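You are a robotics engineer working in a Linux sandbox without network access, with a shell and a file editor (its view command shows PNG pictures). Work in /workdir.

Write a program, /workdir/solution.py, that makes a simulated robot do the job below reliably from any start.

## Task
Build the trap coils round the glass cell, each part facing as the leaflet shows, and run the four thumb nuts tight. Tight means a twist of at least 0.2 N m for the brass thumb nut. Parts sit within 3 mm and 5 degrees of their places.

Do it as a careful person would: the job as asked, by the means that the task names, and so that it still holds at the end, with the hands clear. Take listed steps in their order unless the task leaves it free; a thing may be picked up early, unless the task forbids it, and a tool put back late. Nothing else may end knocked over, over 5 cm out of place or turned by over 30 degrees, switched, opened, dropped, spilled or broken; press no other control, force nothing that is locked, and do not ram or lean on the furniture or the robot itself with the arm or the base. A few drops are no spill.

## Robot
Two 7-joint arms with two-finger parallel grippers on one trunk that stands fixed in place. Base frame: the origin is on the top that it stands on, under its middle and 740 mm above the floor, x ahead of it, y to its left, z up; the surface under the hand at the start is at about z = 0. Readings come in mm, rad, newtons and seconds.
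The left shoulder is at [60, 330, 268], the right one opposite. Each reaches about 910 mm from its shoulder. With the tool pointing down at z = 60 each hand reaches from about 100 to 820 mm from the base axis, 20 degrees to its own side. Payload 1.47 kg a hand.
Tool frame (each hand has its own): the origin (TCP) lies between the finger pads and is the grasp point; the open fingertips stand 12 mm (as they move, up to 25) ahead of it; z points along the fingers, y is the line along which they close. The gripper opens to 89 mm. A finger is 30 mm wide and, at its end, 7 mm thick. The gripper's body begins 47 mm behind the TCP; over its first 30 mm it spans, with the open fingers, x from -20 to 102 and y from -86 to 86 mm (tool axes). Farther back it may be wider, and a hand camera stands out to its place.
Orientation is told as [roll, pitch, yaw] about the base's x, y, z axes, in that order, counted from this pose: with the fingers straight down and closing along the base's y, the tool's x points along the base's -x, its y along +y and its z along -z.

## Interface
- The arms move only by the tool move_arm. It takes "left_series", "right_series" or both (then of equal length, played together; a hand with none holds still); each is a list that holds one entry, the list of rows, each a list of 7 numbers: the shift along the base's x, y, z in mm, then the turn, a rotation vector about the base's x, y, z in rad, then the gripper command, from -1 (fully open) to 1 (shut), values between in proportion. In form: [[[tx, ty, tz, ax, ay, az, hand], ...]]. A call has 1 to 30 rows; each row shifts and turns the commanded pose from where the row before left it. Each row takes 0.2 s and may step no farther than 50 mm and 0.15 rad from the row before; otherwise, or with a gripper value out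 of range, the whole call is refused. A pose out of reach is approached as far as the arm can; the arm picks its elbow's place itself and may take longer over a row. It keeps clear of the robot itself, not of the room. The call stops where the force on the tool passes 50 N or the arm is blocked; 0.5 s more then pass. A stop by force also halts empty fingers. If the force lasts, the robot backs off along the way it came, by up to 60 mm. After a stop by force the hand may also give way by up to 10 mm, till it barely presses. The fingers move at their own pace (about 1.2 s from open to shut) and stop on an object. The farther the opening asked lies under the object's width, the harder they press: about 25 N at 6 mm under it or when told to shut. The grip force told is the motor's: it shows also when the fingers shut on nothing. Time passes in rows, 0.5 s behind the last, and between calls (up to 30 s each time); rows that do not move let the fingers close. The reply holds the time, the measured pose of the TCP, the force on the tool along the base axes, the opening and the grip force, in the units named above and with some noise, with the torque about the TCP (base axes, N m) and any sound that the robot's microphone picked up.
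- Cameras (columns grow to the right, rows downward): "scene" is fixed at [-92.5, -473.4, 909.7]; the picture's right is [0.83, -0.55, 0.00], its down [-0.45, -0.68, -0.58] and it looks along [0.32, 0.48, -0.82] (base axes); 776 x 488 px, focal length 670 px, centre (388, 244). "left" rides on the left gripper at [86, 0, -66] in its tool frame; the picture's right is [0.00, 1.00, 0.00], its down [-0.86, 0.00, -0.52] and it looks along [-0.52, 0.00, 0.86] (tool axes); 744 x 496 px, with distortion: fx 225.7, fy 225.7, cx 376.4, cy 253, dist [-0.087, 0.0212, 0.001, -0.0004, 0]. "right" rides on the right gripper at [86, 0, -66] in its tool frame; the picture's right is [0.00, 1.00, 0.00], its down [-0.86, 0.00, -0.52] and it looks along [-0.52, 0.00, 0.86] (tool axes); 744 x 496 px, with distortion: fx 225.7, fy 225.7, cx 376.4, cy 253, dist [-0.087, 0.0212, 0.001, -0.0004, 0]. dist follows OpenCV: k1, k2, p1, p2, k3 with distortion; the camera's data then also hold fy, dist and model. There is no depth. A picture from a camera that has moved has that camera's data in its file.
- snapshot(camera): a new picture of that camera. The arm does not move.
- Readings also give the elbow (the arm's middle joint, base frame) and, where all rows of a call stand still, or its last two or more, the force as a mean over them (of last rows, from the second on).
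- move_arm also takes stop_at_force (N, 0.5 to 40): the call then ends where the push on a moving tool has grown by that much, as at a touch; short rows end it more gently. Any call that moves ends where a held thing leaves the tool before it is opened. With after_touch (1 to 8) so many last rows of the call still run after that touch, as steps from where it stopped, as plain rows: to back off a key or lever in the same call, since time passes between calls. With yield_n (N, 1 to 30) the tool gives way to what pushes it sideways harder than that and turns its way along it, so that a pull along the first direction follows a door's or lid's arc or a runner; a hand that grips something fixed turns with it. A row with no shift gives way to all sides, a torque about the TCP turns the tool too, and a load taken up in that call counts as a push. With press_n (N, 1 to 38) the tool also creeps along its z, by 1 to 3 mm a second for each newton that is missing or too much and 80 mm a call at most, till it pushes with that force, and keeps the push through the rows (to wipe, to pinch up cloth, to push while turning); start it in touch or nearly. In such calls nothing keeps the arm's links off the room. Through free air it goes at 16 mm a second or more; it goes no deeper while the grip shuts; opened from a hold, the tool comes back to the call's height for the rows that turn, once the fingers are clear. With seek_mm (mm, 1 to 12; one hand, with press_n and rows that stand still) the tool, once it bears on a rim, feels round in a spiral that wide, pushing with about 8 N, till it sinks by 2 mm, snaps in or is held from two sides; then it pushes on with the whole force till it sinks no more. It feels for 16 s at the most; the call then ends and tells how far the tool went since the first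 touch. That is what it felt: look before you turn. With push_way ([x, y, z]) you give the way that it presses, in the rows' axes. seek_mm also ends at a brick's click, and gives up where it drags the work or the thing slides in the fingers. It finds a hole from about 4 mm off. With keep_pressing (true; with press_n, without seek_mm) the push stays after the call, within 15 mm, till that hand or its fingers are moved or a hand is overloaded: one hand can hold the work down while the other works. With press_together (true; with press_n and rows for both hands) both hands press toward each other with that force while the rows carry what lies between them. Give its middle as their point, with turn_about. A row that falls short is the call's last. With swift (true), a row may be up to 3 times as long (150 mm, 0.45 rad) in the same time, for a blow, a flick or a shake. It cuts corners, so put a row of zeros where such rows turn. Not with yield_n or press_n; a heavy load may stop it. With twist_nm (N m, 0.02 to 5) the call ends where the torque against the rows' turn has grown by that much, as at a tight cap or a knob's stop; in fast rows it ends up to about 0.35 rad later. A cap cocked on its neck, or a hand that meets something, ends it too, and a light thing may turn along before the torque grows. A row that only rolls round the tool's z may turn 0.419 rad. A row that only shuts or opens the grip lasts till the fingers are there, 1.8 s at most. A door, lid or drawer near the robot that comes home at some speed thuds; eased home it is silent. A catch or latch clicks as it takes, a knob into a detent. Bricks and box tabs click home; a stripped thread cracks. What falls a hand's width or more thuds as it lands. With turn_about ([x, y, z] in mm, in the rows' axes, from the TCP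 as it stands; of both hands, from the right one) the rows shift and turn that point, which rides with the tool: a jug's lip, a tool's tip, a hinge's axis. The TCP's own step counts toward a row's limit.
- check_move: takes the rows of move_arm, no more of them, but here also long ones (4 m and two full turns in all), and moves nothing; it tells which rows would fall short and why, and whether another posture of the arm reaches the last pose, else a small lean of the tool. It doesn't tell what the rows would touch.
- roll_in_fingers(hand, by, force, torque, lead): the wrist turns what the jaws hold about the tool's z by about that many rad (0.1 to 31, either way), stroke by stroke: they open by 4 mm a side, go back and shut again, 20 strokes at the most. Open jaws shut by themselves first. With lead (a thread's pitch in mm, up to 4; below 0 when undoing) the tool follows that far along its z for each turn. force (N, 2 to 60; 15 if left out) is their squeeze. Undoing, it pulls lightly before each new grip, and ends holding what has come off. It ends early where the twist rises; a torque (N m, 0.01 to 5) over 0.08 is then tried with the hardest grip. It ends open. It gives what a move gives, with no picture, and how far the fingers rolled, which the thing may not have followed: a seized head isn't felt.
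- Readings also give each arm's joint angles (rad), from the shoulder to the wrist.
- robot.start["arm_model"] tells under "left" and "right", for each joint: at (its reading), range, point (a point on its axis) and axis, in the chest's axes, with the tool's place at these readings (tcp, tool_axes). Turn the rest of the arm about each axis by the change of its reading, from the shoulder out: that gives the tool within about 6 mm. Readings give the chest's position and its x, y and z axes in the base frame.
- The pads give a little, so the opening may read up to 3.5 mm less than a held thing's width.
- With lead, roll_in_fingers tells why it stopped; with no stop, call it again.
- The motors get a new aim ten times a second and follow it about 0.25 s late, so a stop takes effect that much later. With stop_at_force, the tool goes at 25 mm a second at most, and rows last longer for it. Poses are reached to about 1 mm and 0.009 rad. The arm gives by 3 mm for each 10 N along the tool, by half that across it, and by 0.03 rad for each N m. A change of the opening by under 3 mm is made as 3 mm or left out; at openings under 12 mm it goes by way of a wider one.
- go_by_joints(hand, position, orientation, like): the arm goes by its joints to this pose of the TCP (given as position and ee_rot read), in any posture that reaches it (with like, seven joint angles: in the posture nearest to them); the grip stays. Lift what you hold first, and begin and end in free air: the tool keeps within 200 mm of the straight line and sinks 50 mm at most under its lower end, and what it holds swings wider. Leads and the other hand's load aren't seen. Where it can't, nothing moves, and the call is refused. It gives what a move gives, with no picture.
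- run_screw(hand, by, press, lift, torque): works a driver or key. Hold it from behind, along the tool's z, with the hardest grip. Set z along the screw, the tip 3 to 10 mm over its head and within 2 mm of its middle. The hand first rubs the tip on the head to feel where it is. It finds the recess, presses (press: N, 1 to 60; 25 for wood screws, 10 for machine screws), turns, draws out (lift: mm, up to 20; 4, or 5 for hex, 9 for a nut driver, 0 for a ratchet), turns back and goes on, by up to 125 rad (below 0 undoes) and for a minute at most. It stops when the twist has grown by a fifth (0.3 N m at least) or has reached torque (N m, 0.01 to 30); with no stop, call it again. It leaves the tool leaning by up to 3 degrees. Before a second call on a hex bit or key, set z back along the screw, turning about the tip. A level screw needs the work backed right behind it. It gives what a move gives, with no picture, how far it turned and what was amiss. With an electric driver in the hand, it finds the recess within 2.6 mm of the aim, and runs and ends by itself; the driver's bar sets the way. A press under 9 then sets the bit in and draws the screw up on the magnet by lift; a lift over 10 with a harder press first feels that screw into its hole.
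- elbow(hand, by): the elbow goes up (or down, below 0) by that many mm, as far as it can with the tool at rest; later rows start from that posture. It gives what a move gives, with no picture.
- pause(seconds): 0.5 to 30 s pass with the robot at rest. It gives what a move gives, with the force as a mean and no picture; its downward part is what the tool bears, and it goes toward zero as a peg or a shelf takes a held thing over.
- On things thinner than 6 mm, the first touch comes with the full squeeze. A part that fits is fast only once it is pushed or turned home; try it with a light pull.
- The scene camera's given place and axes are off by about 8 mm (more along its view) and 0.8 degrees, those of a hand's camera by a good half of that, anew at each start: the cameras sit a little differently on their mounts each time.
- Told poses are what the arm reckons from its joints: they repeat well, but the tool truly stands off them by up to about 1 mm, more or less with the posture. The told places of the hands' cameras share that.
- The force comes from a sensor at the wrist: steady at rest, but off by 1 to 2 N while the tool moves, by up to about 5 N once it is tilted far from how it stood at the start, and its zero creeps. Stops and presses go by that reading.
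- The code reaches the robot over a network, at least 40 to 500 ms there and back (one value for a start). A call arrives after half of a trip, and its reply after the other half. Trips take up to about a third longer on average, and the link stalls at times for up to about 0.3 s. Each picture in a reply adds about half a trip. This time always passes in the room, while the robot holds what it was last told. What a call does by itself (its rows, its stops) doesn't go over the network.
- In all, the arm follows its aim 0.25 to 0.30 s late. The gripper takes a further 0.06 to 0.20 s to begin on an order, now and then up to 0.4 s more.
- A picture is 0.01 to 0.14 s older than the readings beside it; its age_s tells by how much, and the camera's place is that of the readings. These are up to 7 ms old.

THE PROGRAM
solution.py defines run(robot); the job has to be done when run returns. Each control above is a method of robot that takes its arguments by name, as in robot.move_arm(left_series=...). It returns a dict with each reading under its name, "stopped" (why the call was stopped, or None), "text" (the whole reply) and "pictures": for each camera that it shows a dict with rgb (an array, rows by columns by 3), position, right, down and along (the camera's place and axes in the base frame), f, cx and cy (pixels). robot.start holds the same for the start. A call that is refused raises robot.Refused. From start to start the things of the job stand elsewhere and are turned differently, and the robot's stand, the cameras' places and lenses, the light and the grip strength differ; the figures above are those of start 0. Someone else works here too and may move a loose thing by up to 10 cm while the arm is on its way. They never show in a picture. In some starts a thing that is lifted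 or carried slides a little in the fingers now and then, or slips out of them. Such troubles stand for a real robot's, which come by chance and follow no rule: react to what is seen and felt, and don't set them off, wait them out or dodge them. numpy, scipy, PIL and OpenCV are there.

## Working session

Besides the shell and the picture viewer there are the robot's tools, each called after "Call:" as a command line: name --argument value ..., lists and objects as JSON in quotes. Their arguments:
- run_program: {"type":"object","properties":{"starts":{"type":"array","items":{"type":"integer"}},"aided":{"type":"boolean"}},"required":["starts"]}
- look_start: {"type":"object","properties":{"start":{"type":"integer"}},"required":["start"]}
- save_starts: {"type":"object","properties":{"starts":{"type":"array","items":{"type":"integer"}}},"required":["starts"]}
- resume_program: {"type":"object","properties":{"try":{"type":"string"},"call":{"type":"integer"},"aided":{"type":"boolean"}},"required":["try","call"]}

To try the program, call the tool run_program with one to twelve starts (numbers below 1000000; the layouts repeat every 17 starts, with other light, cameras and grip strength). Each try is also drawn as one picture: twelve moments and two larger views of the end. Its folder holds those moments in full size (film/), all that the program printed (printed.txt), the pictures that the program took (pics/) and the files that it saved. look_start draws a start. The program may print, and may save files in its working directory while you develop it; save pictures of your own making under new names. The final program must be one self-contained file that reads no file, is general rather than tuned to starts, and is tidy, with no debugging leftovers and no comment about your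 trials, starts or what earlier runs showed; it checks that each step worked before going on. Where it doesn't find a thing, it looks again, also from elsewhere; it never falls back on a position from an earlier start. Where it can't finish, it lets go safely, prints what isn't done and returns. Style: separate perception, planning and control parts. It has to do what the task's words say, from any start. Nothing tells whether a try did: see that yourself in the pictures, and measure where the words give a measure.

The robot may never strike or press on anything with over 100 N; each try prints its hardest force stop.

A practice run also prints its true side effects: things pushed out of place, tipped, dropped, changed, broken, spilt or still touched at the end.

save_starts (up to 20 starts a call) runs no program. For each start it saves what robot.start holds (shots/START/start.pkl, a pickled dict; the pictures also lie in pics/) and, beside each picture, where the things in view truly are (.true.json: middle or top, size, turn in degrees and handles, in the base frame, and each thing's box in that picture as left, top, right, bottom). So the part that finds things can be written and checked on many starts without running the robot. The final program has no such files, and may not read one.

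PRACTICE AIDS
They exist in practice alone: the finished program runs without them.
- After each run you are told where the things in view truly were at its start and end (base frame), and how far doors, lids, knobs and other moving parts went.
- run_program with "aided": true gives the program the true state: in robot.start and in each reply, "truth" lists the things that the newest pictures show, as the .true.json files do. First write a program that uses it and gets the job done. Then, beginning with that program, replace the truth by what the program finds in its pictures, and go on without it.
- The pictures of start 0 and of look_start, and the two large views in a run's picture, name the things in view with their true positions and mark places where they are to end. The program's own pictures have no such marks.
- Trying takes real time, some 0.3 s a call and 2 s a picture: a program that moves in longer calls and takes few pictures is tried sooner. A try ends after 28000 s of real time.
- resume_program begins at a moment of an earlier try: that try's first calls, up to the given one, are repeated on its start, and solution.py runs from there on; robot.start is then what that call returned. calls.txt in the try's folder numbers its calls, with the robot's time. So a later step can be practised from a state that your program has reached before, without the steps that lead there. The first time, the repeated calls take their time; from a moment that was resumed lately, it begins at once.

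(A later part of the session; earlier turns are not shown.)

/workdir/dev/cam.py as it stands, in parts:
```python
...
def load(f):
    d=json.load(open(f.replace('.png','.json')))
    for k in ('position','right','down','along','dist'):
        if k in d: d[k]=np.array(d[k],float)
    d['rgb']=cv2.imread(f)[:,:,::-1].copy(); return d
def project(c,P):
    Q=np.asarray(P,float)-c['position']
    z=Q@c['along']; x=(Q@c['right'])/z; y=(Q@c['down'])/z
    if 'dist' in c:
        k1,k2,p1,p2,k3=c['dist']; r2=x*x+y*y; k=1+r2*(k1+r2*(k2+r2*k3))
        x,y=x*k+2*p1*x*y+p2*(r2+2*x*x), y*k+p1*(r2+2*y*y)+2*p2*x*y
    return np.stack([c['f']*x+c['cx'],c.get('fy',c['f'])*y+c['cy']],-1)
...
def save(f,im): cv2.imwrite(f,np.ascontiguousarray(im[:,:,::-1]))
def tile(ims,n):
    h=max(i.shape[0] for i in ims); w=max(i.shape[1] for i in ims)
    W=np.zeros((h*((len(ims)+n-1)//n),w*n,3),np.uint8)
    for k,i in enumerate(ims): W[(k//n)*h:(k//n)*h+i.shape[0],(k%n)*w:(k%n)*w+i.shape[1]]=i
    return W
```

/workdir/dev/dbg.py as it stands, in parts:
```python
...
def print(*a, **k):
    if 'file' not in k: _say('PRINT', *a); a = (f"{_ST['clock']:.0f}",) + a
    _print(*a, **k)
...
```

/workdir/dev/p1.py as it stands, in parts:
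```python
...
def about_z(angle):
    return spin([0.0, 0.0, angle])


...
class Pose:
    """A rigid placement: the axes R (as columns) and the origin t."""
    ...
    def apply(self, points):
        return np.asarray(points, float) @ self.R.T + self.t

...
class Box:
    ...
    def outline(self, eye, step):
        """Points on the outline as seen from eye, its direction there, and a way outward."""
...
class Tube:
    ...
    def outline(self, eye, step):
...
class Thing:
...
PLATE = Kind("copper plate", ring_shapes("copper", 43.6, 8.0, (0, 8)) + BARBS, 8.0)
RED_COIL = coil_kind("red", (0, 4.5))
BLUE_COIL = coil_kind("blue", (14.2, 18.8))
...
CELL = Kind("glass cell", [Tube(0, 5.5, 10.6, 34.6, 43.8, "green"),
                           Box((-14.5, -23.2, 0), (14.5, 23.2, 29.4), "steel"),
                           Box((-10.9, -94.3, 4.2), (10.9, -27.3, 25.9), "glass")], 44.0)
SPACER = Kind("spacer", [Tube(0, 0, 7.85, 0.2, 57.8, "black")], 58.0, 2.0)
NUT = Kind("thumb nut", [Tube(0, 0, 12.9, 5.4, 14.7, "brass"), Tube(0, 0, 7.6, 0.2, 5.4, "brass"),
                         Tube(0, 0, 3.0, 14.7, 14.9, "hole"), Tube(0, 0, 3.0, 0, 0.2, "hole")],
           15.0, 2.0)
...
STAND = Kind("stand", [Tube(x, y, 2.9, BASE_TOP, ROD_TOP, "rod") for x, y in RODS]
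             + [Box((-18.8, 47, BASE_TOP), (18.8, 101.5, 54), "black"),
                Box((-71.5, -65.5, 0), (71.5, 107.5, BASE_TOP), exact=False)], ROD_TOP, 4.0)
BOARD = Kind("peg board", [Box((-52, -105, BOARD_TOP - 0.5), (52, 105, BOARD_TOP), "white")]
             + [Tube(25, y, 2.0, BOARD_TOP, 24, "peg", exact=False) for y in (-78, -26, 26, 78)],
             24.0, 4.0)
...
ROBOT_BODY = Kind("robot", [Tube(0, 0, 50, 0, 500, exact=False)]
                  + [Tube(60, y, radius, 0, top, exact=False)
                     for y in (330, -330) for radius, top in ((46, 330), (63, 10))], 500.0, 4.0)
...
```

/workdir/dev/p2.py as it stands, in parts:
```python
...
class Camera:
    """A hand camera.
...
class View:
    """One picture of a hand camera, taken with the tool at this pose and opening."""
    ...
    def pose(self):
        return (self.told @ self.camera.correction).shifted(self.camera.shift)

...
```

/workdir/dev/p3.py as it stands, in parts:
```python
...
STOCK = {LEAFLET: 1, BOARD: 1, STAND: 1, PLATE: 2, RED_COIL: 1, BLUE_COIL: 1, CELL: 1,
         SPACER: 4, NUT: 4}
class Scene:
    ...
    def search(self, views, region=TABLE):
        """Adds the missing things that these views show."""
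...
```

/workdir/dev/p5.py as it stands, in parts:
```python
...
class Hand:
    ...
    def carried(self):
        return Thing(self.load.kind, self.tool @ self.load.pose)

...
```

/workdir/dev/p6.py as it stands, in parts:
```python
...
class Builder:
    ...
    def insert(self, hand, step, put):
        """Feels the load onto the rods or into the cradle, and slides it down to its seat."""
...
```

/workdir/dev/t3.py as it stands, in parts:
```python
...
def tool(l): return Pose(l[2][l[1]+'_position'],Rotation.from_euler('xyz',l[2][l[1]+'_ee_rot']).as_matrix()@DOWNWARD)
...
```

```bash
cd /workdir/dev; cat > lv.py <<'EOF'
import sys,time,pickle,glob,re,os
exec(''.join(open(f'/workdir/dev/p{i}.py').read() for i in (1,2,3,4)))
from cam import save,tile
np.set_printoptions(precision=2,suppress=True,linewidth=170)
K={k.name:k for k in (*STOCK,ROBOT_BODY)}
NAME={'coil stand':(STAND,(0,-21,-57)),'copper cooling plate':(PLATE,(6.2,0,-4)),'red coil':(RED_COIL,(-4.2,0,-9.5)),'blue coil':(BLUE_COIL,(-4.2,0,-9.5)),'glass vacuum cell':(CELL,(0,35.5,-22)),'black spacer':(SPACER,(0,0,-29)),'brass thumb nut':(NUT,(0,0,-7.5)),'peg board':(BOARD,(0,0,-12))}
def truths(T):
    out=[]
    for t in T or []:
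        if t['name'] in NAME:
            k,o=NAME[t['name']]; R=about_z(math.radians(t['yaw'])); th=Thing(k,Pose(np.array(t['centre'])+R@o,R)); th.tilt=t['tilt']; th.raw=t; out.append(th)
    return out
def folder(s): return s if isinstance(s,str) else sorted(glob.glob(f'/workdir/runs/*_start{s}'))[-1]
def nviews(s): return len(glob.glob(folder(s)+'/views/*.pkl'))
def raw(s,i): return pickle.load(open(f'{folder(s)}/views/{i}.pkl','rb'))
_cams={}
def cams(s):
    if s not in _cams:
        c={}
        for i in range(nviews(s)-1,-1,-1):
            d=raw(s,i)
            if d['name'] not in c:
                c[d['name']]=k=Camera(); k.correction=Pose(*d['corr']); k.shift=d['shift']
            if len(c)==2: break
        _cams[s]=c
    return _cams[s]
def lv(s,i):
    d=raw(s,i); p=dict(d['pic']); p['rgb']=cv2.imdecode(p['rgb'],1)
    v=View(p,cams(s)[d['name']],Pose(*d['tool']),d['opening']); v.raw=p['rgb']; v.index=i; v.name=d['name']; v.clock=d.get('clock')
    mk=lambda x: Thing(K[x[0]],Pose(x[1],x[2]))
    v.loose=[mk(x) for x in d['loose']]; v.mounted=[mk(x) for x in d['mounted']]; v.load=d['load'] and mk(d['load']); v.truth=truths(d.get('truth'))
    v.carried=v.load and Thing(v.load.kind,v.tool@v.load.pose)
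    return v
def overlay(v,things,centre,half=60,k=4,others=(),gain=1.0,gamma=1.0):
    u=v.project(centre); im=cv2.warpAffine((255*np.clip(v.raw/255*gain,0,1)**gamma).astype(np.uint8),np.array([[k,0,k*(half-u[0])],[0,k,k*(half-u[1])]]),(int(2*half*k),int(2*half*k)),flags=cv2.INTER_CUBIC)
    for t in things:
        P,_,_=outline(t,v,others,False)
        for p in v.project(P): cv2.circle(im,(int(round(k*(p[0]-u[0]+half))),int(round(k*(p[1]-u[1]+half)))),1,(0,255,0),-1)
    return im
def show(ims,n): save('/workdir/pics/t.png',tile(ims,n))
def of(things,kind,near=None):
    c=[t for t in things if t.kind is kind]
    return None if not c else c[0] if near is None else min(c,key=lambda t:np.linalg.norm(t.middle-near))
EOF
cat > /tmp/a.py <<'EOF'
import sys; sys.path.insert(0,'/workdir/dev')
from lv import *
v=lv(34,39); print([t.raw for t in v.truth if t.kind in (CELL,STAND)])
ims=[]
for s,i in ((34,38),(34,39),(40,27),(47,27)):
    v=lv(s,i); c=of(v.truth,CELL); ims.append(overlay(v,[c],c.pose.apply((0,-20,20)),110,2.3))
for s in (34,40):
  for i in range(12,24):
    v=lv(s,i); st=of(v.truth,STAND)
    if st and np.linalg.norm(v.pose.t-st.pose.apply((0,74,54)))<215 and len(ims)<6: ims.append(overlay(v,[],st.pose.apply((0,74,54)),46,5.5,gain=1.5,gamma=0.6))
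show(ims,3)
EOF
python3 /tmp/a.py
```

```text
[{'name': 'coil stand', 'centre': [380.0, 109.0, 57.0], 'size': [144.0, 174.0, 114.0], 'yaw': -9.0, 'tilt': 0, 'foot_top_z': [0.0, 114.0]}, {'name': 'glass vacuum cell', 'centre': [384.0, 127.0, 157.0], 'size': [30.0, 118.0, 44.0], 'yaw': -9.0, 'tilt': 0, 'foot_top_z': [135.0, 179.0]}]
```

View /workdir/pics/t.png

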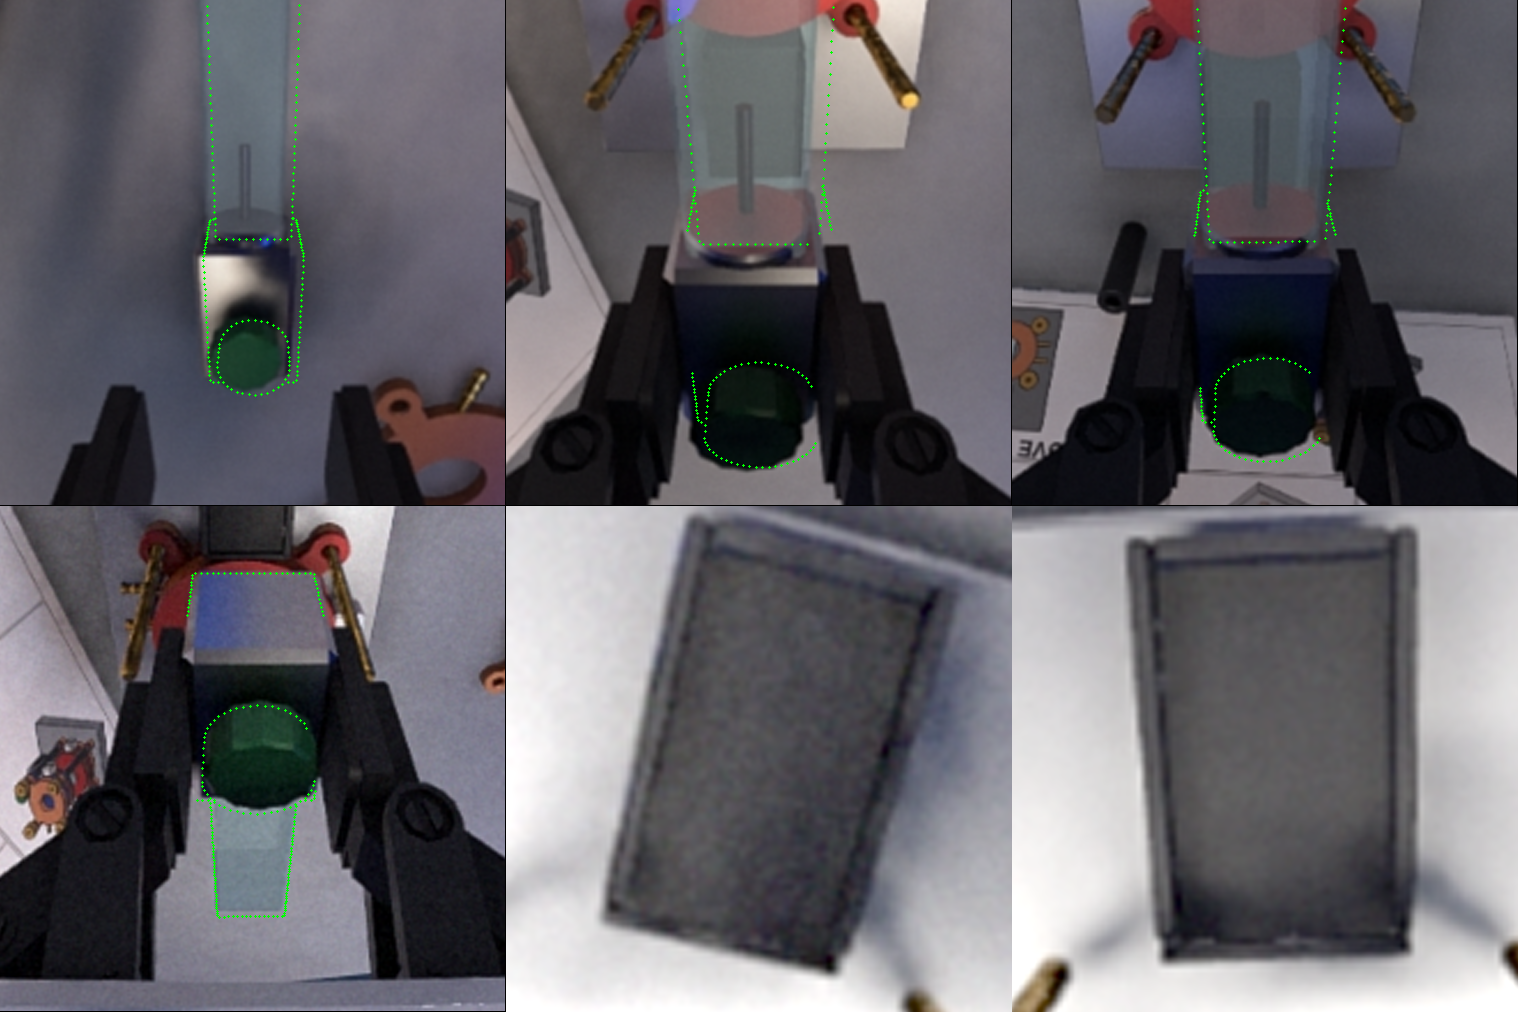

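```bash
cd /workdir/dev; cat > /tmp/a.py <<'EOF'
import sys; sys.path.insert(0,'/workdir/dev')
from lv import *
vec=lambda t: np.array([float(x) for x in t.split()])
for s in (34,36,38,39,40,42,44,47,48,49):
    L=open(folder(s)+'/log.txt').read().split('\n'); yaw=math.radians(float([l for l in L if 'GAUGE' in l][-1].split()[-1])); on=False
    for k,l in enumerate(L):
        if 'INSERT glass' in l:
            on=True; seat=vec(re.search(r'\[(.*?)\]',l)[1]); o=[]; pre=L[k-2].split('cell')[1]; vi=int(L[k-3].split()[3])
            v=lv(s,vi); fw=(v.carried.pose.R[:,1]@v.tool.R[:,0])
        elif on and ' lower' in l:
            p=vec(re.search(r'p\[(.*?)\]',l)[1]); d=(p-seat)@about_z(yaw); o.append('(%.1f %.1f %.1f)'%tuple(d))
        elif on and ('PRINT' in l or 'MOVE' in l):
            on=False; print(s,'cam@glass' if fw<0 else 'cam@back',pre,' '.join(o),'|',l[12:60] if 'PRINT' in l else [x for x in L[k-3:k] if 'refit' in x][-1].split('cell')[1])
    v=lv(s,nviews(s)-1); c=of(v.truth,CELL); print('    end',c and (c.raw['centre'][2],c.raw['tilt'],c.raw['foot_top_z']))
EOF
python3 /tmp/a.py
```

```text
34 cam@glass  q0.44 d[-0.3  -0.24 -0.06] r[-0.34  0.29 -2.81] (-0.3 0.0 5.1) (1.6 -0.6 5.2) (1.0 0.7 5.2) (-0.7 0.9 5.0) (-1.2 -0.2 5.4) (0.1 -1.5 2.3) (0.1 -1.6 2.4) |  q0.42 d[ 0.04 -0.09  0.16] r[0.   0.   4.06]
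    end (73.0, 1, [50.0, 96.0])
36 cam@back  q0.54 d[0.36 0.49 0.21] r[ 0.14 -1.34 -4.68] (-0.3 0.1 -0.9) |  q0.48 d[-1.27  1.23 -0.11] r[ 0.    0.   12.11]
    end (70.0, 0, [48.0, 92.0])
38 cam@back  q0.63 d[-0.03  0.17 -0.02] r[-0.22 -2.72  5.43] (-0.1 0.3 5.2) (0.1 1.7 5.0) (-1.1 0.8 5.2) (-1.3 0.3 5.2) (0.0 -1.0 2.1) (0.0 -0.8 -1.0) |  q0.44 d[-0.46  0.8  -0.12] r[ 0.    0.   11.27]
    end (70.0, 0, [48.0, 92.0])
39 cam@back  q0.37 d[-0.88  0.1   0.23] r[-0.05 -1.29 -1.68] (-0.2 0.5 4.6) (-1.3 -0.1 4.7) (-0.5 -0.9 4.9) (0.5 -0.6 4.8) (1.3 0.1 4.7) (0.5 1.1 4.6) (-0.6 1.5 4.9) (-2.6 0.6 4.8) (-2.0 -1.1 4.8) (-1.5 -1.6 4.7) (0.6 -1.9 4.3) (2.2 -1.2 4.7) (2.0 1.0 4.7) (1.5 2.4 4.6) (-0.1 2.1 5.5) (-1.4 1.8 8.7) |  PRINT Glass cell: it doesn't go on.
39 cam@glass  q0.53 d[ 0.01  0.19 -0.88] r[-0.12 -0.12  0.41] (0.3 0.4 6.4) (-1.3 0.2 8.0) (-1.2 -1.0 7.6) (1.1 -1.5 7.4) (1.0 -0.6 7.9) (1.0 0.9 8.0) (-1.2 1.4 7.8) (-3.0 -0.3 7.9) (-2.2 -1.4 7.8) (-0.5 -2.7 5.1) (0.9 -2.1 7.7) (2.3 -1.0 7.7) (2.1 0.6 7.4) (1.2 2.1 7.9) (-0.5 2.6 6.4) (-2.2 1.6 8.0) |  PRINT Glass cell: it doesn't go on.
39 cam@back  q0.45 d[-1.06  0.15  0.7 ] r[-0.59 -2.85  6.  ] (-0.1 0.2 4.2) (-1.6 0.9 4.4) (-1.1 -0.9 4.3) (0.2 -1.0 4.3) (1.6 0.1 4.7) (1.1 0.8 4.3) (-0.4 1.2 4.4) (-3.0 0.4 4.3) (-2.1 -1.1 4.4) (-1.1 -2.2 4.7) (0.2 -2.0 1.6) (0.3 -1.9 -1.5) |  q0.49 d[-0.16  0.56 -0.13] r[0.   0.   5.88]
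    end (70.0, 0, [48.0, 92.0])
40 cam@glass  q0.29 d[0.58 0.15 0.53] r[ 0.28 -0.   -1.15] (-0.0 -0.1 4.0) (0.3 1.4 4.2) (-1.1 0.6 4.2) (-1.2 -0.6 4.2) (0.0 -1.8 1.2) |  q0.53 d[ 0.25 -0.25  0.2 ] r[ 0.    0.   -6.24]
    end (73.0, 1, [50.0, 96.0])
42 cam@glass  q0.34 d[ 0.97  0.15 -0.46] r[-0.51 -0.04  3.49] (0.7 0.4 -0.4) |  q0.51 d[ 0.23  0.32 -0.12] r[0.   0.   5.34]
    end (70.0, 0, [48.0, 92.0])
44 cam@glass  q0.34 d[ 0.02 -0.18 -0.2 ] r[ 0.2   1.17 -0.79] (0.4 0.3 -0.7) |  q0.49 d[-0.09  0.17 -0.16] r[0.   0.   1.23]
    end (70.0, 0, [48.0, 92.0])
47 cam@back  q0.68 d[-1.79  0.01  1.61] r[ 0.08 -1.09 -1.22] (-0.3 -0.0 3.4) (-0.6 0.1 3.6) (-0.2 0.1 3.4) (-0.4 0.1 3.3) (-0.1 0.0 3.3) |  PRINT Glass cell: it sticks on its way down.
47 cam@back  q0.65 d[-1.63  0.09  1.49] r[-0.09 -1.6  -6.61] (0.5 0.2 3.5) (0.1 0.5 3.6) (0.1 -0.0 3.7) (0.5 0.2 4.1) (-0.4 0.4 3.8) |  PRINT Glass cell: it sticks on its way down.
47 cam@glass  q0.48 d[-1.   -0.02 -0.08] r[0.03 0.34 2.79] (-0.0 -0.1 -1.1) |  q0.52 d[-0.26 -0.72 -0.13] r[0.   0.   0.22]
    end (70.0, 0, [48.0, 92.0])
48 cam@back  q0.54 d[-0.06  0.95  3.32] r[-18.5   69.67   2.92] (0.6 1.1 4.3) (-1.3 0.5 4.6) (-0.9 -0.9 4.6) (0.8 -0.7 4.3) (1.5 -0.1 4.7) (0.4 2.0 4.2) (-1.2 1.4 4.3) (-2.2 0.2 4.5) (-2.0 -1.2 4.4) (-0.7 -2.5 4.4) (1.3 -1.9 4.8) (2.5 -0.8 4.9) (2.6 0.3 4.8) (1.3 1.9 4.2) (-0.6 2.8 4.4) (-1.7 2.0 4.6) |  PRINT Glass cell: it doesn't go on.
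48 cam@glass  q0.52 d[ 0.09 -0.03  0.14] r[ 0.34 -0.36  0.61] (-0.3 0.3 5.1) (-1.4 0.2 5.2) (-0.7 -1.2 5.2) (0.5 -1.2 2.1) (0.5 -1.3 2.1) |  q0.53 d[-0.42  0.68  0.02] r[0.   0.   9.24]
    end (73.0, 1, [50.0, 96.0])
49 cam@glass  q0.44 d[-0.26  0.06 -0.83] r[-0.05  1.39  1.03] (-0.5 0.5 0.2) |  q0.51 d[ 0.28  0.24 -0.09] r[ 0.    0.   -4.41]
    end (70.0, 0, [48.0, 92.0])
```

```bash
cd /workdir/dev
cat > /tmp/a.py <<'EOF'
import sys; sys.path.insert(0,'/workdir/dev')
from lv import *
ims=[]
def after(s,t): return [i for i in range(nviews(s)) if raw(s,i)['clock']>t][:3]
for s,t,kind,near,half in ((48,1017,PLATE,(339,-49,111),110),(50,191,PLATE,(232,59,40),110),(49,1105,NUT,(272,152,33),70),(39,1493,NUT,(137,-435,8),35),(44,838,NUT,(303,-130,8),35)):
    for i in after(s,t):
        v=lv(s,i); c=of(v.truth,kind,near); print(s,i,c.raw if c else None)
        ims.append(overlay(v,[],np.array(c.raw['centre'],float),half,165/half,gain=1.2))
show([ims[k] for k in (0,1,2,9,3,4,5,10,6,7,8,12)],4)
EOF
python3 /tmp/a.py | cut -c1-170; awk '$1>1020 && $1<1112' ../runs/019_start49/log.txt | cut -c1-150 | tail -22
```

```text
48 57 {'name': 'copper cooling plate', 'centre': [339.0, -49.0, 111.0], 'size': [112.0, 99.0, 8.0], 'yaw': 179.0, 'tilt': 12, 'foot_top_z': [94.0, 127.0]}
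48 58 {'name': 'copper cooling plate', 'centre': [339.0, -49.0, 111.0], 'size': [112.0, 99.0, 8.0], 'yaw': 179.0, 'tilt': 12, 'foot_top_z': [94.0, 127.0]}
48 59 {'name': 'copper cooling plate', 'centre': [339.0, -49.0, 111.0], 'size': [112.0, 99.0, 8.0], 'yaw': 179.0, 'tilt': 12, 'foot_top_z': [94.0, 127.0]}
50 25 {'name': 'copper cooling plate', 'centre': [233.0, 59.0, 40.0], 'size': [112.0, 99.0, 8.0], 'yaw': -92.0, 'tilt': 18, 'foot_top_z': [21.0, 60.0]}
50 26 {'name': 'copper cooling plate', 'centre': [233.0, 59.0, 40.0], 'size': [112.0, 99.0, 8.0], 'yaw': -92.0, 'tilt': 18, 'foot_top_z': [21.0, 60.0]}
50 27 {'name': 'copper cooling plate', 'centre': [233.0, 59.0, 40.0], 'size': [112.0, 99.0, 8.0], 'yaw': -92.0, 'tilt': 18, 'foot_top_z': [21.0, 60.0]}
49 74 {'name': 'brass thumb nut', 'centre': [272.0, 152.0, 34.0], 'size': [26.0, 26.0, 15.0], 'yaw': 5.0, 'tilt': 64, 'foot_top_z': [14.0, 53.0]}
49 75 {'name': 'brass thumb nut', 'centre': [272.0, 152.0, 34.0], 'size': [26.0, 26.0, 15.0], 'yaw': 5.0, 'tilt': 64, 'foot_top_z': [14.0, 53.0]}
49 76 {'name': 'brass thumb nut', 'centre': [272.0, 152.0, 34.0], 'size': [26.0, 26.0, 15.0], 'yaw': 5.0, 'tilt': 64, 'foot_top_z': [14.0, 53.0]}
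39 72 {'name': 'brass thumb nut', 'centre': [190.0, -454.0, 8.0], 'size': [26.0, 26.0, 15.0], 'yaw': 78.0, 'tilt': 180, 'foot_top_z': [0.0, 15.0]}
39 73 {'name': 'brass thumb nut', 'centre': [190.0, -454.0, 8.0], 'size': [26.0, 26.0, 15.0], 'yaw': 78.0, 'tilt': 180, 'foot_top_z': [0.0, 15.0]}
39 74 {'name': 'brass thumb nut', 'centre': [190.0, -454.0, 8.0], 'size': [26.0, 26.0, 15.0], 'yaw': 78.0, 'tilt': 180, 'foot_top_z': [0.0, 15.0]}
44 55 {'name': 'brass thumb nut', 'centre': [399.0, -123.0, 8.0], 'size': [26.0, 26.0, 15.0], 'yaw': -148.0, 'tilt': 180, 'foot_top_z': [0.0, 15.0]}
44 56 {'name': 'brass thumb nut', 'centre': [399.0, -123.0, 8.0], 'size': [26.0, 26.0, 15.0], 'yaw': -148.0, 'tilt': 180, 'foot_top_z': [0.0, 15.0]}
44 57 {'name': 'brass thumb nut', 'centre': [399.0, -123.0, 8.0], 'size': [26.0, 26.0, 15.0], 'yaw': -148.0, 'tilt': 180, 'foot_top_z': [0.0, 15.0]}
 1040.3 c552   settle 1 miss 0.14 l p[261.96 132.65 145.1 ] F[ 0.   0.7 -0.4] w25.7 tw3.10
 1042.2 c553   ODD move_arm stopped in row 5 (left hand): the force on the tool changed by as much as was asked; the commanded pose now lies on the ro
 1042.2 c553   lower 137.2 l p[262.36 132.45 141.6 ] F[-0.1  0.9  0.7] w25.7 tw3.09 STOP
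 1050.0 c559   settle 5 miss 0.30 l p[261.36 133.65 145.4 ] F[ 0.   0.9 -0.4] w25.7 tw3.09
 1051.8 c560   ODD move_arm stopped in row 5 (left hand): the force on the tool changed by as much as was asked; the commanded pose now lies on the ro
 1051.8 c560   lower 137.2 l p[261.46 133.35 141.6 ] F[0.1 0.9 0.8] w25.7 tw3.09 STOP
 1062.3 c568   settle 7 miss 0.51 l p[259.86 133.45 144.7 ] F[ 0.1  0.7 -0.2] w25.7 tw3.10
 1064.2 c569   ODD move_arm stopped in row 5 (left hand): the force on the tool changed by as much as was asked; the commanded pose now lies on the ro
 1064.2 c569   lower 137.2 l p[259.66 133.35 140.6 ] F[-0.4  1.2  0.2] w25.7 tw3.09 STOP
 1065.9 c570   ODD move_arm stopped in row 3 (left hand): the force on the tool changed by as much as was asked; the commanded pose now lies on the ro
 1065.9 c570   lower 137.2 l p[259.66 133.35 140.5 ] F[-0.2  1.1  0.4] w25.2 tw3.09 STOP
 1088.0 c571   ODD roll_in_fingers the grip shut on nothing {}
 1088.0 c571   roll (3.665, False) l p[258.96 134.75 139.7 ] F[-0.2  0.7  0.3] w0.0 tw2.76 STOP tilt 0.003
 1088.0 c571 RUNDOWN mount (3.665, False)
 1089.8 c572   grip 37.0 l p[258.96 134.75 139.5 ] F[0.  0.6 0.1] w36.7 tw2.76
 1093.4 c576   view 71 l p[258.96 134.65 183.3 ] F[-0.1  0.9 -0.1] w36.7 tw2.76
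 1093.4 c576   refit inspect thumb nut q0.12 d[-0.06  0.64  2.43] r[ 0.  0. -0.]
 1098.5 c579   view 72 l p[231.56 124.15 189.4 ] F[0.2 0.7 0.4] w88.7 tw1.51
 1104.2 c582   view 73 l p[280.36 111.85 189.4 ] F[-0.1  0.6  0.3] w88.7 tw3.18
 1110.2 c585   view 74 l p[268.46 162.15 189.6 ] F[-0.1  0.6  0.3] w88.7 tw4.97
 1110.2 c585   refit inspect thumb nut q0.09 d[-1.64  1.53 -0.19] r[0. 0. 0.]
 1110.2 c585 PRINT Thumb nut: it is not on its seat.
```

View /workdir/pics/t.png

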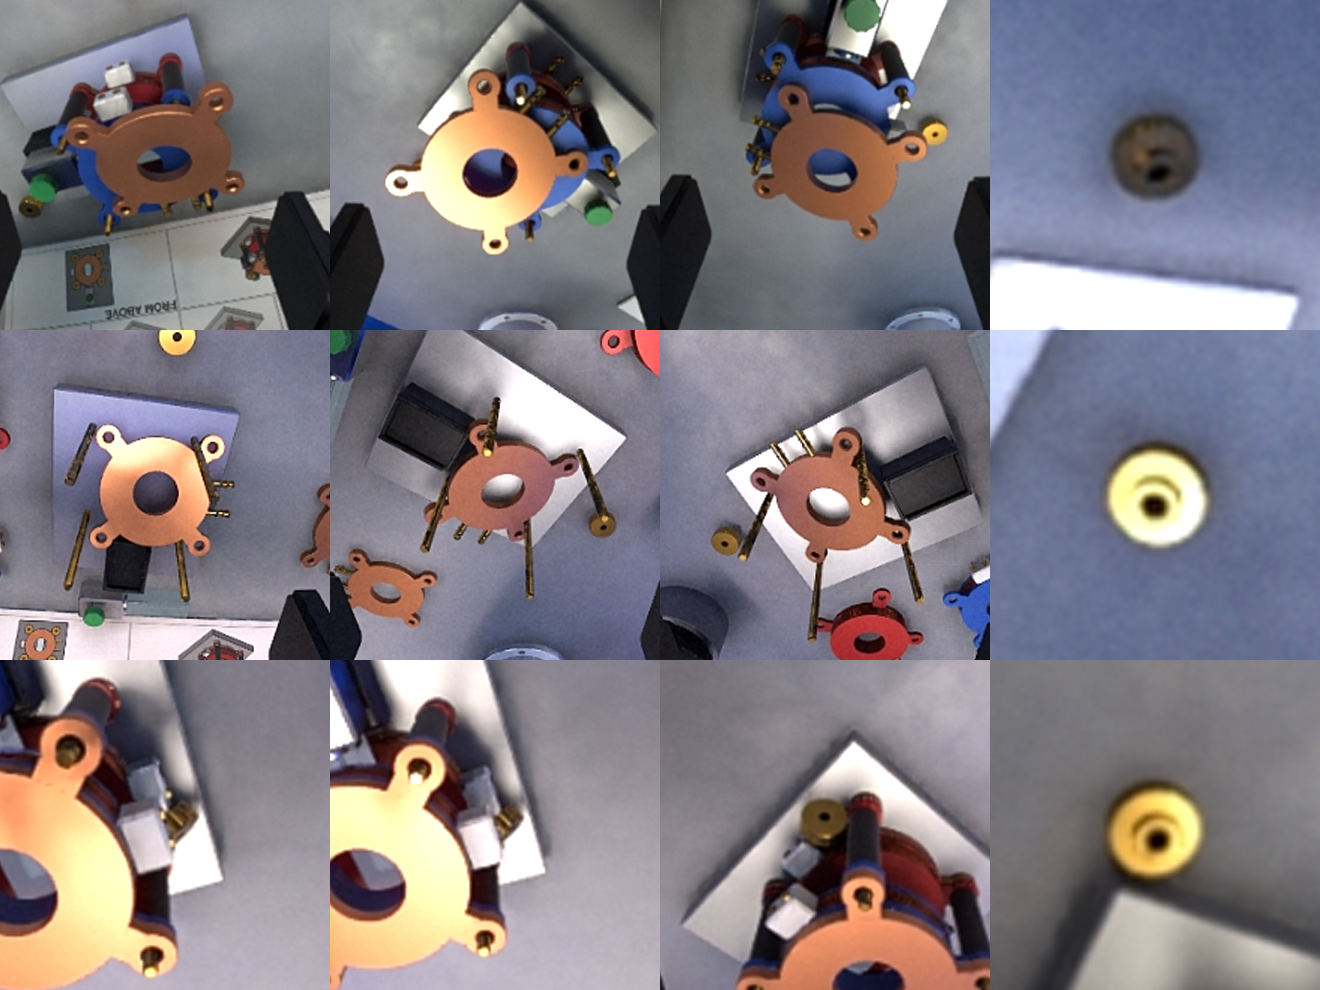

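```bash
cd /workdir; ls; wc -l dev/p?.py; cat dev/p1.py
```

```text
dev
pics
runs
shots
solution.py
start0
  295 dev/p1.py
  277 dev/p2.py
  370 dev/p3.py
  298 dev/p4.py
  130 dev/p5.py
  484 dev/p6.py
 1854 total
"""Builds the trap coils round the glass cell and runs the four thumb nuts tight.

The file has four parts: the shapes of the things and of the hand, perception (finding and
measuring things in the hand cameras' pictures), planning (grasps, clearance and routes) and
control (moving the arms and doing the job step by step). Lengths are mm, angles rad.
"""
import heapq
import math
import re
from collections import namedtuple
from contextlib import suppress
from functools import lru_cache, reduce
from itertools import count, product

import cv2
import numpy as np
from scipy.spatial.transform import Rotation

# =============================================================================================
# Shapes
# =============================================================================================

UP = np.array([0.0, 0.0, 1.0])
TURN = 2 * math.pi


def spin(vector):
    return Rotation.from_rotvec(vector).as_matrix()


def spin_of(matrix):
    return Rotation.from_matrix(matrix).as_rotvec()


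def about_z(angle):
    return spin([0.0, 0.0, angle])


def unit(vectors):
    return vectors / (np.linalg.norm(vectors, axis=-1, keepdims=True) + 1e-12)


def wrap(angle):
    return (angle + math.pi) % TURN - math.pi


def flat_distance(a, b):
    return math.hypot(a[0] - b[0], a[1] - b[1])


class Pose:
    """A rigid placement: the axes R (as columns) and the origin t."""

    def __init__(self, t=(0.0, 0.0, 0.0), R=None):
        self.t = np.array(t, float)
        self.R = np.eye(3) if R is None else np.array(R, float)

    def __matmul__(self, other):
        return Pose(self.apply(other.t), self.R @ other.R)

    def inverse(self):
        return Pose(-self.t @ self.R, self.R.T)

    def apply(self, points):
        return np.asarray(points, float) @ self.R.T + self.t

    def local(self, points):
        return (np.asarray(points, float) - self.t) @ self.R

    def shifted(self, by):
        return Pose(self.t + by, self.R)

    def turned(self, vector, pivot):
        turn = spin(vector)
        return Pose(pivot + turn @ (self.t - pivot), turn @ self.R)

    @property
    def axis(self):
        return self.R[:, 2]

    @property
    def yaw(self):
        return math.atan2(self.R[1, 0], self.R[0, 0])

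    @property
    def tilt(self):
        return math.acos(np.clip(self.R[2, 2], -1.0, 1.0))


def spaced(low, high, step):
    return np.linspace(low, high, max(2, math.ceil((high - low) / step) + 1))


def slab_span(start, ways, half):
    """Where along each ray it enters and leaves the slab from -half to half."""
    ways = np.where(np.abs(ways) < 1e-9, 1e-9, ways)
    first, second = (-half - start) / ways, (half - start) / ways
    return np.minimum(first, second), np.maximum(first, second)


class Box:
    """A block between two corners. Only exact shapes are used for measuring."""

    def __init__(self, low, high, colour=None, exact=True, frame=Pose()):
        low, high = np.array(low, float), np.array(high, float)
        self.pose, self.half = frame @ Pose((low + high) / 2), (high - low) / 2
        self.colour, self.exact = colour, exact
        self.size = float(np.linalg.norm(self.half))

    def outline(self, eye, step):
        """Points on the outline as seen from eye, its direction there, and a way outward."""
        found = [np.zeros((0, 9))]
        for axis in range(3):
            a, b = (axis + 1) % 3, (axis + 2) % 3
            count = int(np.clip(2 * self.half[axis] / step, 2, 40))
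            for side_a, side_b in ((1, 1), (1, -1), (-1, 1), (-1, -1)):
                if (eye[a] * side_a > self.half[a]) != (eye[b] * side_b > self.half[b]):
                    edge = np.zeros((count, 9))
                    edge[:, axis] = ((np.arange(count) + 0.5) * 2 / count - 1) * self.half[axis]
                    edge[:, a], edge[:, b] = side_a * self.half[a], side_b * self.half[b]
                    edge[:, 3 + axis], edge[:, 6 + a], edge[:, 6 + b] = 1, side_a, side_b
                    found.append(edge)
        return np.hsplit(np.vstack(found), 3)

    def entry(self, eye, ways):
        """The multiple of each way at which its ray from eye meets the shape, or infinity."""
        enter, leave = slab_span(eye, ways, self.half)
        enter, leave = enter.max(axis=1), leave.min(axis=1)
        return np.where((enter < leave) & (leave > 0), enter, np.inf)

    def surface(self, step):
        grid = np.stack(np.meshgrid(*[spaced(-h, h, step) for h in self.half]), -1).reshape(-1, 3)
        return grid[(np.abs(grid) > self.half - 1e-6).any(axis=1)]


class Tube:
    """An upright cylinder, with or without a bore. It answers the same questions as Box."""

    def __init__(self, x, y, radius, low, high, colour=None, bore=0.0, exact=True):
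        self.pose, self.half = Pose((x, y, (low + high) / 2)), (high - low) / 2
        self.radius, self.bore, self.colour, self.exact = radius, bore, colour, exact
        self.size = math.hypot(radius, self.half)

    def outline(self, eye, step):
        found = [np.zeros((0, 9))]
        for radius, outward in ((self.radius, 1), (self.bore, -1))[:2 if self.bore else 1]:
            angles = np.linspace(0, TURN, int(np.clip(TURN * radius / step, 10, 100)), False)
            radial = np.stack([np.cos(angles), np.sin(angles), 0 * angles], 1)
            along = np.cross(UP, radial)
            wall_seen = (radial @ eye - radius) * outward > 0
            for end in (1, -1):
                rim = np.hstack([radius * radial + end * self.half * UP, along,
                                 outward * radial + end * UP])
                found.append(rim[wall_seen != (eye[2] * end > self.half)])
        away = math.hypot(eye[0], eye[1])
        if self.radius < min(away, 3 * self.half):
            count = int(np.clip(2 * self.half / step, 2, 30))
            heights = ((np.arange(count) + 0.5) * 2 / count - 1) * self.half
            for side in (1, -1):
                angle = math.atan2(eye[1], eye[0]) + side * math.acos(self.radius / away)
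                radial = np.array([math.cos(angle), math.sin(angle), 0.0])
                wall = np.tile([*self.radius * radial, *UP, *radial], (count, 1))
                wall[:, 2] = heights
                found.append(wall)
        return np.hsplit(np.vstack(found), 3)

    def entry(self, eye, ways):
        enter, leave = slab_span(eye[2], ways[:, 2], self.half)
        rate = ways[:, 0] ** 2 + ways[:, 1] ** 2 + 1e-12
        nearest = -(ways[:, :2] @ eye[:2]) / rate
        miss = eye[:2] @ eye[:2] - nearest ** 2 * rate
        within = np.sqrt(np.maximum(self.radius ** 2 - miss, 0) / rate)
        enter, leave = np.maximum(enter, nearest - within), np.minimum(leave, nearest + within)
        hit = (enter < leave) & (leave > 0)
        if self.bore:
            hollow = np.sqrt(np.maximum(self.bore ** 2 - miss, 0) / rate)
            in_bore = np.abs(enter - nearest) < hollow
            enter = np.where(in_bore, nearest + hollow, enter)
            hit &= enter < leave
        return np.where(hit, enter, np.inf)

    def surface(self, step):
        found = []
        for radius in spaced(self.bore, self.radius, step):
            angles = np.linspace(0, TURN, max(8, math.ceil(TURN * radius / step)), False)
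            wall = radius in (self.bore, self.radius)
            for z in spaced(-self.half, self.half, step if wall else np.inf):
                found.append(np.stack([radius * np.cos(angles), radius * np.sin(angles),
                                       z + 0 * angles], 1))
        return np.vstack(found)


class Kind:
    """What a thing is made of. Its frame lies in its underside when it stands upright."""

    def __init__(self, name, shapes, height, grain=3.0):
        self.name, self.shapes, self.height = name, shapes, height
        self.points = np.vstack([s.pose.apply(s.surface(grain)) for s in shapes])
        self.middle = height / 2 * UP
        self.size = float(np.linalg.norm(self.points - self.middle, axis=1).max())


class Thing:
    def __init__(self, kind, pose):
        self.kind, self.pose = kind, pose

    @property
    def middle(self):
        return self.pose.apply(self.kind.middle)

    @property
    def points(self):
        return self.pose.apply(self.kind.points)

    @property
    def top(self):
        return self.points[:, 2].max()


RODS = [(40.0, -40.0), (-40.0, 40.0), (-40.0, -40.0), (40.0, 40.0)]
ROD_TOP = 113.4
BASE_TOP = 21.0
BOARD_TOP = 8.0
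NUT_RESTING, NUT_TIGHT = 110.5, 105.0


def ring_shapes(colour, radius, height, ears):
    shapes = [Tube(0, 0, radius, 0, height, colour, bore=18.0)]
    for x, y in RODS:
        shapes.append(Tube(x, y, 9.25, *ears, colour, bore=4.15))
        shapes.append(Tube(0.8 * x, 0.8 * y, 8.5, *ears, colour, exact=False))
    return shapes


def coil_kind(colour, ears):
    connector = Box((43, -11, 3), (58, 11, 16), "white", exact=False)
    return Kind(f"{colour} coil", ring_shapes(colour, 44.0, 19.0, ears) + [connector], 19.0)


BARBS = [Box((-62, y - 3, 1.5), (-42, y + 3, 6.5), "barb", exact=False) for y in (-12, 12)]
PLATE = Kind("copper plate", ring_shapes("copper", 43.6, 8.0, (0, 8)) + BARBS, 8.0)
RED_COIL = coil_kind("red", (0, 4.5))
BLUE_COIL = coil_kind("blue", (14.2, 18.8))
RINGS = (PLATE, RED_COIL, BLUE_COIL)
CELL = Kind("glass cell", [Tube(0, 5.5, 10.6, 34.6, 43.8, "green"),
                           Box((-14.5, -23.2, 0), (14.5, 23.2, 29.4), "steel"),
                           Box((-10.9, -94.3, 4.2), (10.9, -27.3, 25.9), "glass")], 44.0)
SPACER = Kind("spacer", [Tube(0, 0, 7.85, 0.2, 57.8, "black")], 58.0, 2.0)
NUT = Kind("thumb nut", [Tube(0, 0, 12.9, 5.4, 14.7, "brass"), Tube(0, 0, 7.6, 0.2, 5.4, "brass"),
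                         Tube(0, 0, 3.0, 14.7, 14.9, "hole"), Tube(0, 0, 3.0, 0, 0.2, "hole")],
           15.0, 2.0)
ROUND = (SPACER, NUT)
PARTS = (*RINGS, CELL, *ROUND)
STAND = Kind("stand", [Tube(x, y, 2.9, BASE_TOP, ROD_TOP, "rod") for x, y in RODS]
             + [Box((-18.8, 47, BASE_TOP), (18.8, 101.5, 54), "black"),
                Box((-71.5, -65.5, 0), (71.5, 107.5, BASE_TOP), exact=False)], ROD_TOP, 4.0)
BOARD = Kind("peg board", [Box((-52, -105, BOARD_TOP - 0.5), (52, 105, BOARD_TOP), "white")]
             + [Tube(25, y, 2.0, BOARD_TOP, 24, "peg", exact=False) for y in (-78, -26, 26, 78)],
             24.0, 4.0)
LEAFLET = Kind("leaflet", [
    Box((-1, -210, 0), (0, 210, 297), "paper", frame=Pose(R=spin([0, 0.47, 0]))),
    Box((0, -210, 0), (1, 210, 270), exact=False, frame=Pose((193, 0, 0), spin([0, -0.22, 0])))],
    265.0, 4.0)
ROBOT_BODY = Kind("robot", [Tube(0, 0, 50, 0, 500, exact=False)]
                  + [Tube(60, y, radius, 0, top, exact=False)
                     for y in (330, -330) for radius, top in ((46, 330), (63, 10))], 500.0, 4.0)

DOWNWARD = np.diag([-1.0, 1.0, -1.0])
FULL_OPENING = 88.8


def fingertip(opening):
    """How far the fingertips stand ahead of the TCP at this opening."""
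    return math.sqrt(55.0 ** 2 - (opening / 2 - 8.9) ** 2) - 30.04


def finger_boxes(opening):
    """The two fingers with their linkage, in the tool frame."""
    tip, inner = fingertip(opening), opening / 2
    knuckle = np.interp(opening, (27, 53, 89), (62, 73, 86))
    boxes = []
    for side in (1, -1):
        for wide, near, far, back, front in ((15, inner, inner + 7, tip - 11, tip),
                                             (15, inner, inner + 12.5, tip - 45, tip - 11),
                                             (15, inner, inner + 30, tip - 65, tip - 40),
                                             (18, inner, knuckle, -85, tip - 55)):
            near, far = sorted((side * near, side * far))
            boxes.append(Box((-wide, near, back), (wide, far, front)))
    return boxes


PALM_BOXES = [Box((-24, -53, -85), (24, 53, -47)), Box((-38, -53, -160), (38, 53, -80))]
CAMERA_BOXES = [Box((70, -16, -88), (104, 16, -53)), Box((20, -20, -160), (104, 20, -85))]
WRIST_TUBE = Tube(0, 0, 48, -290, -160)
```

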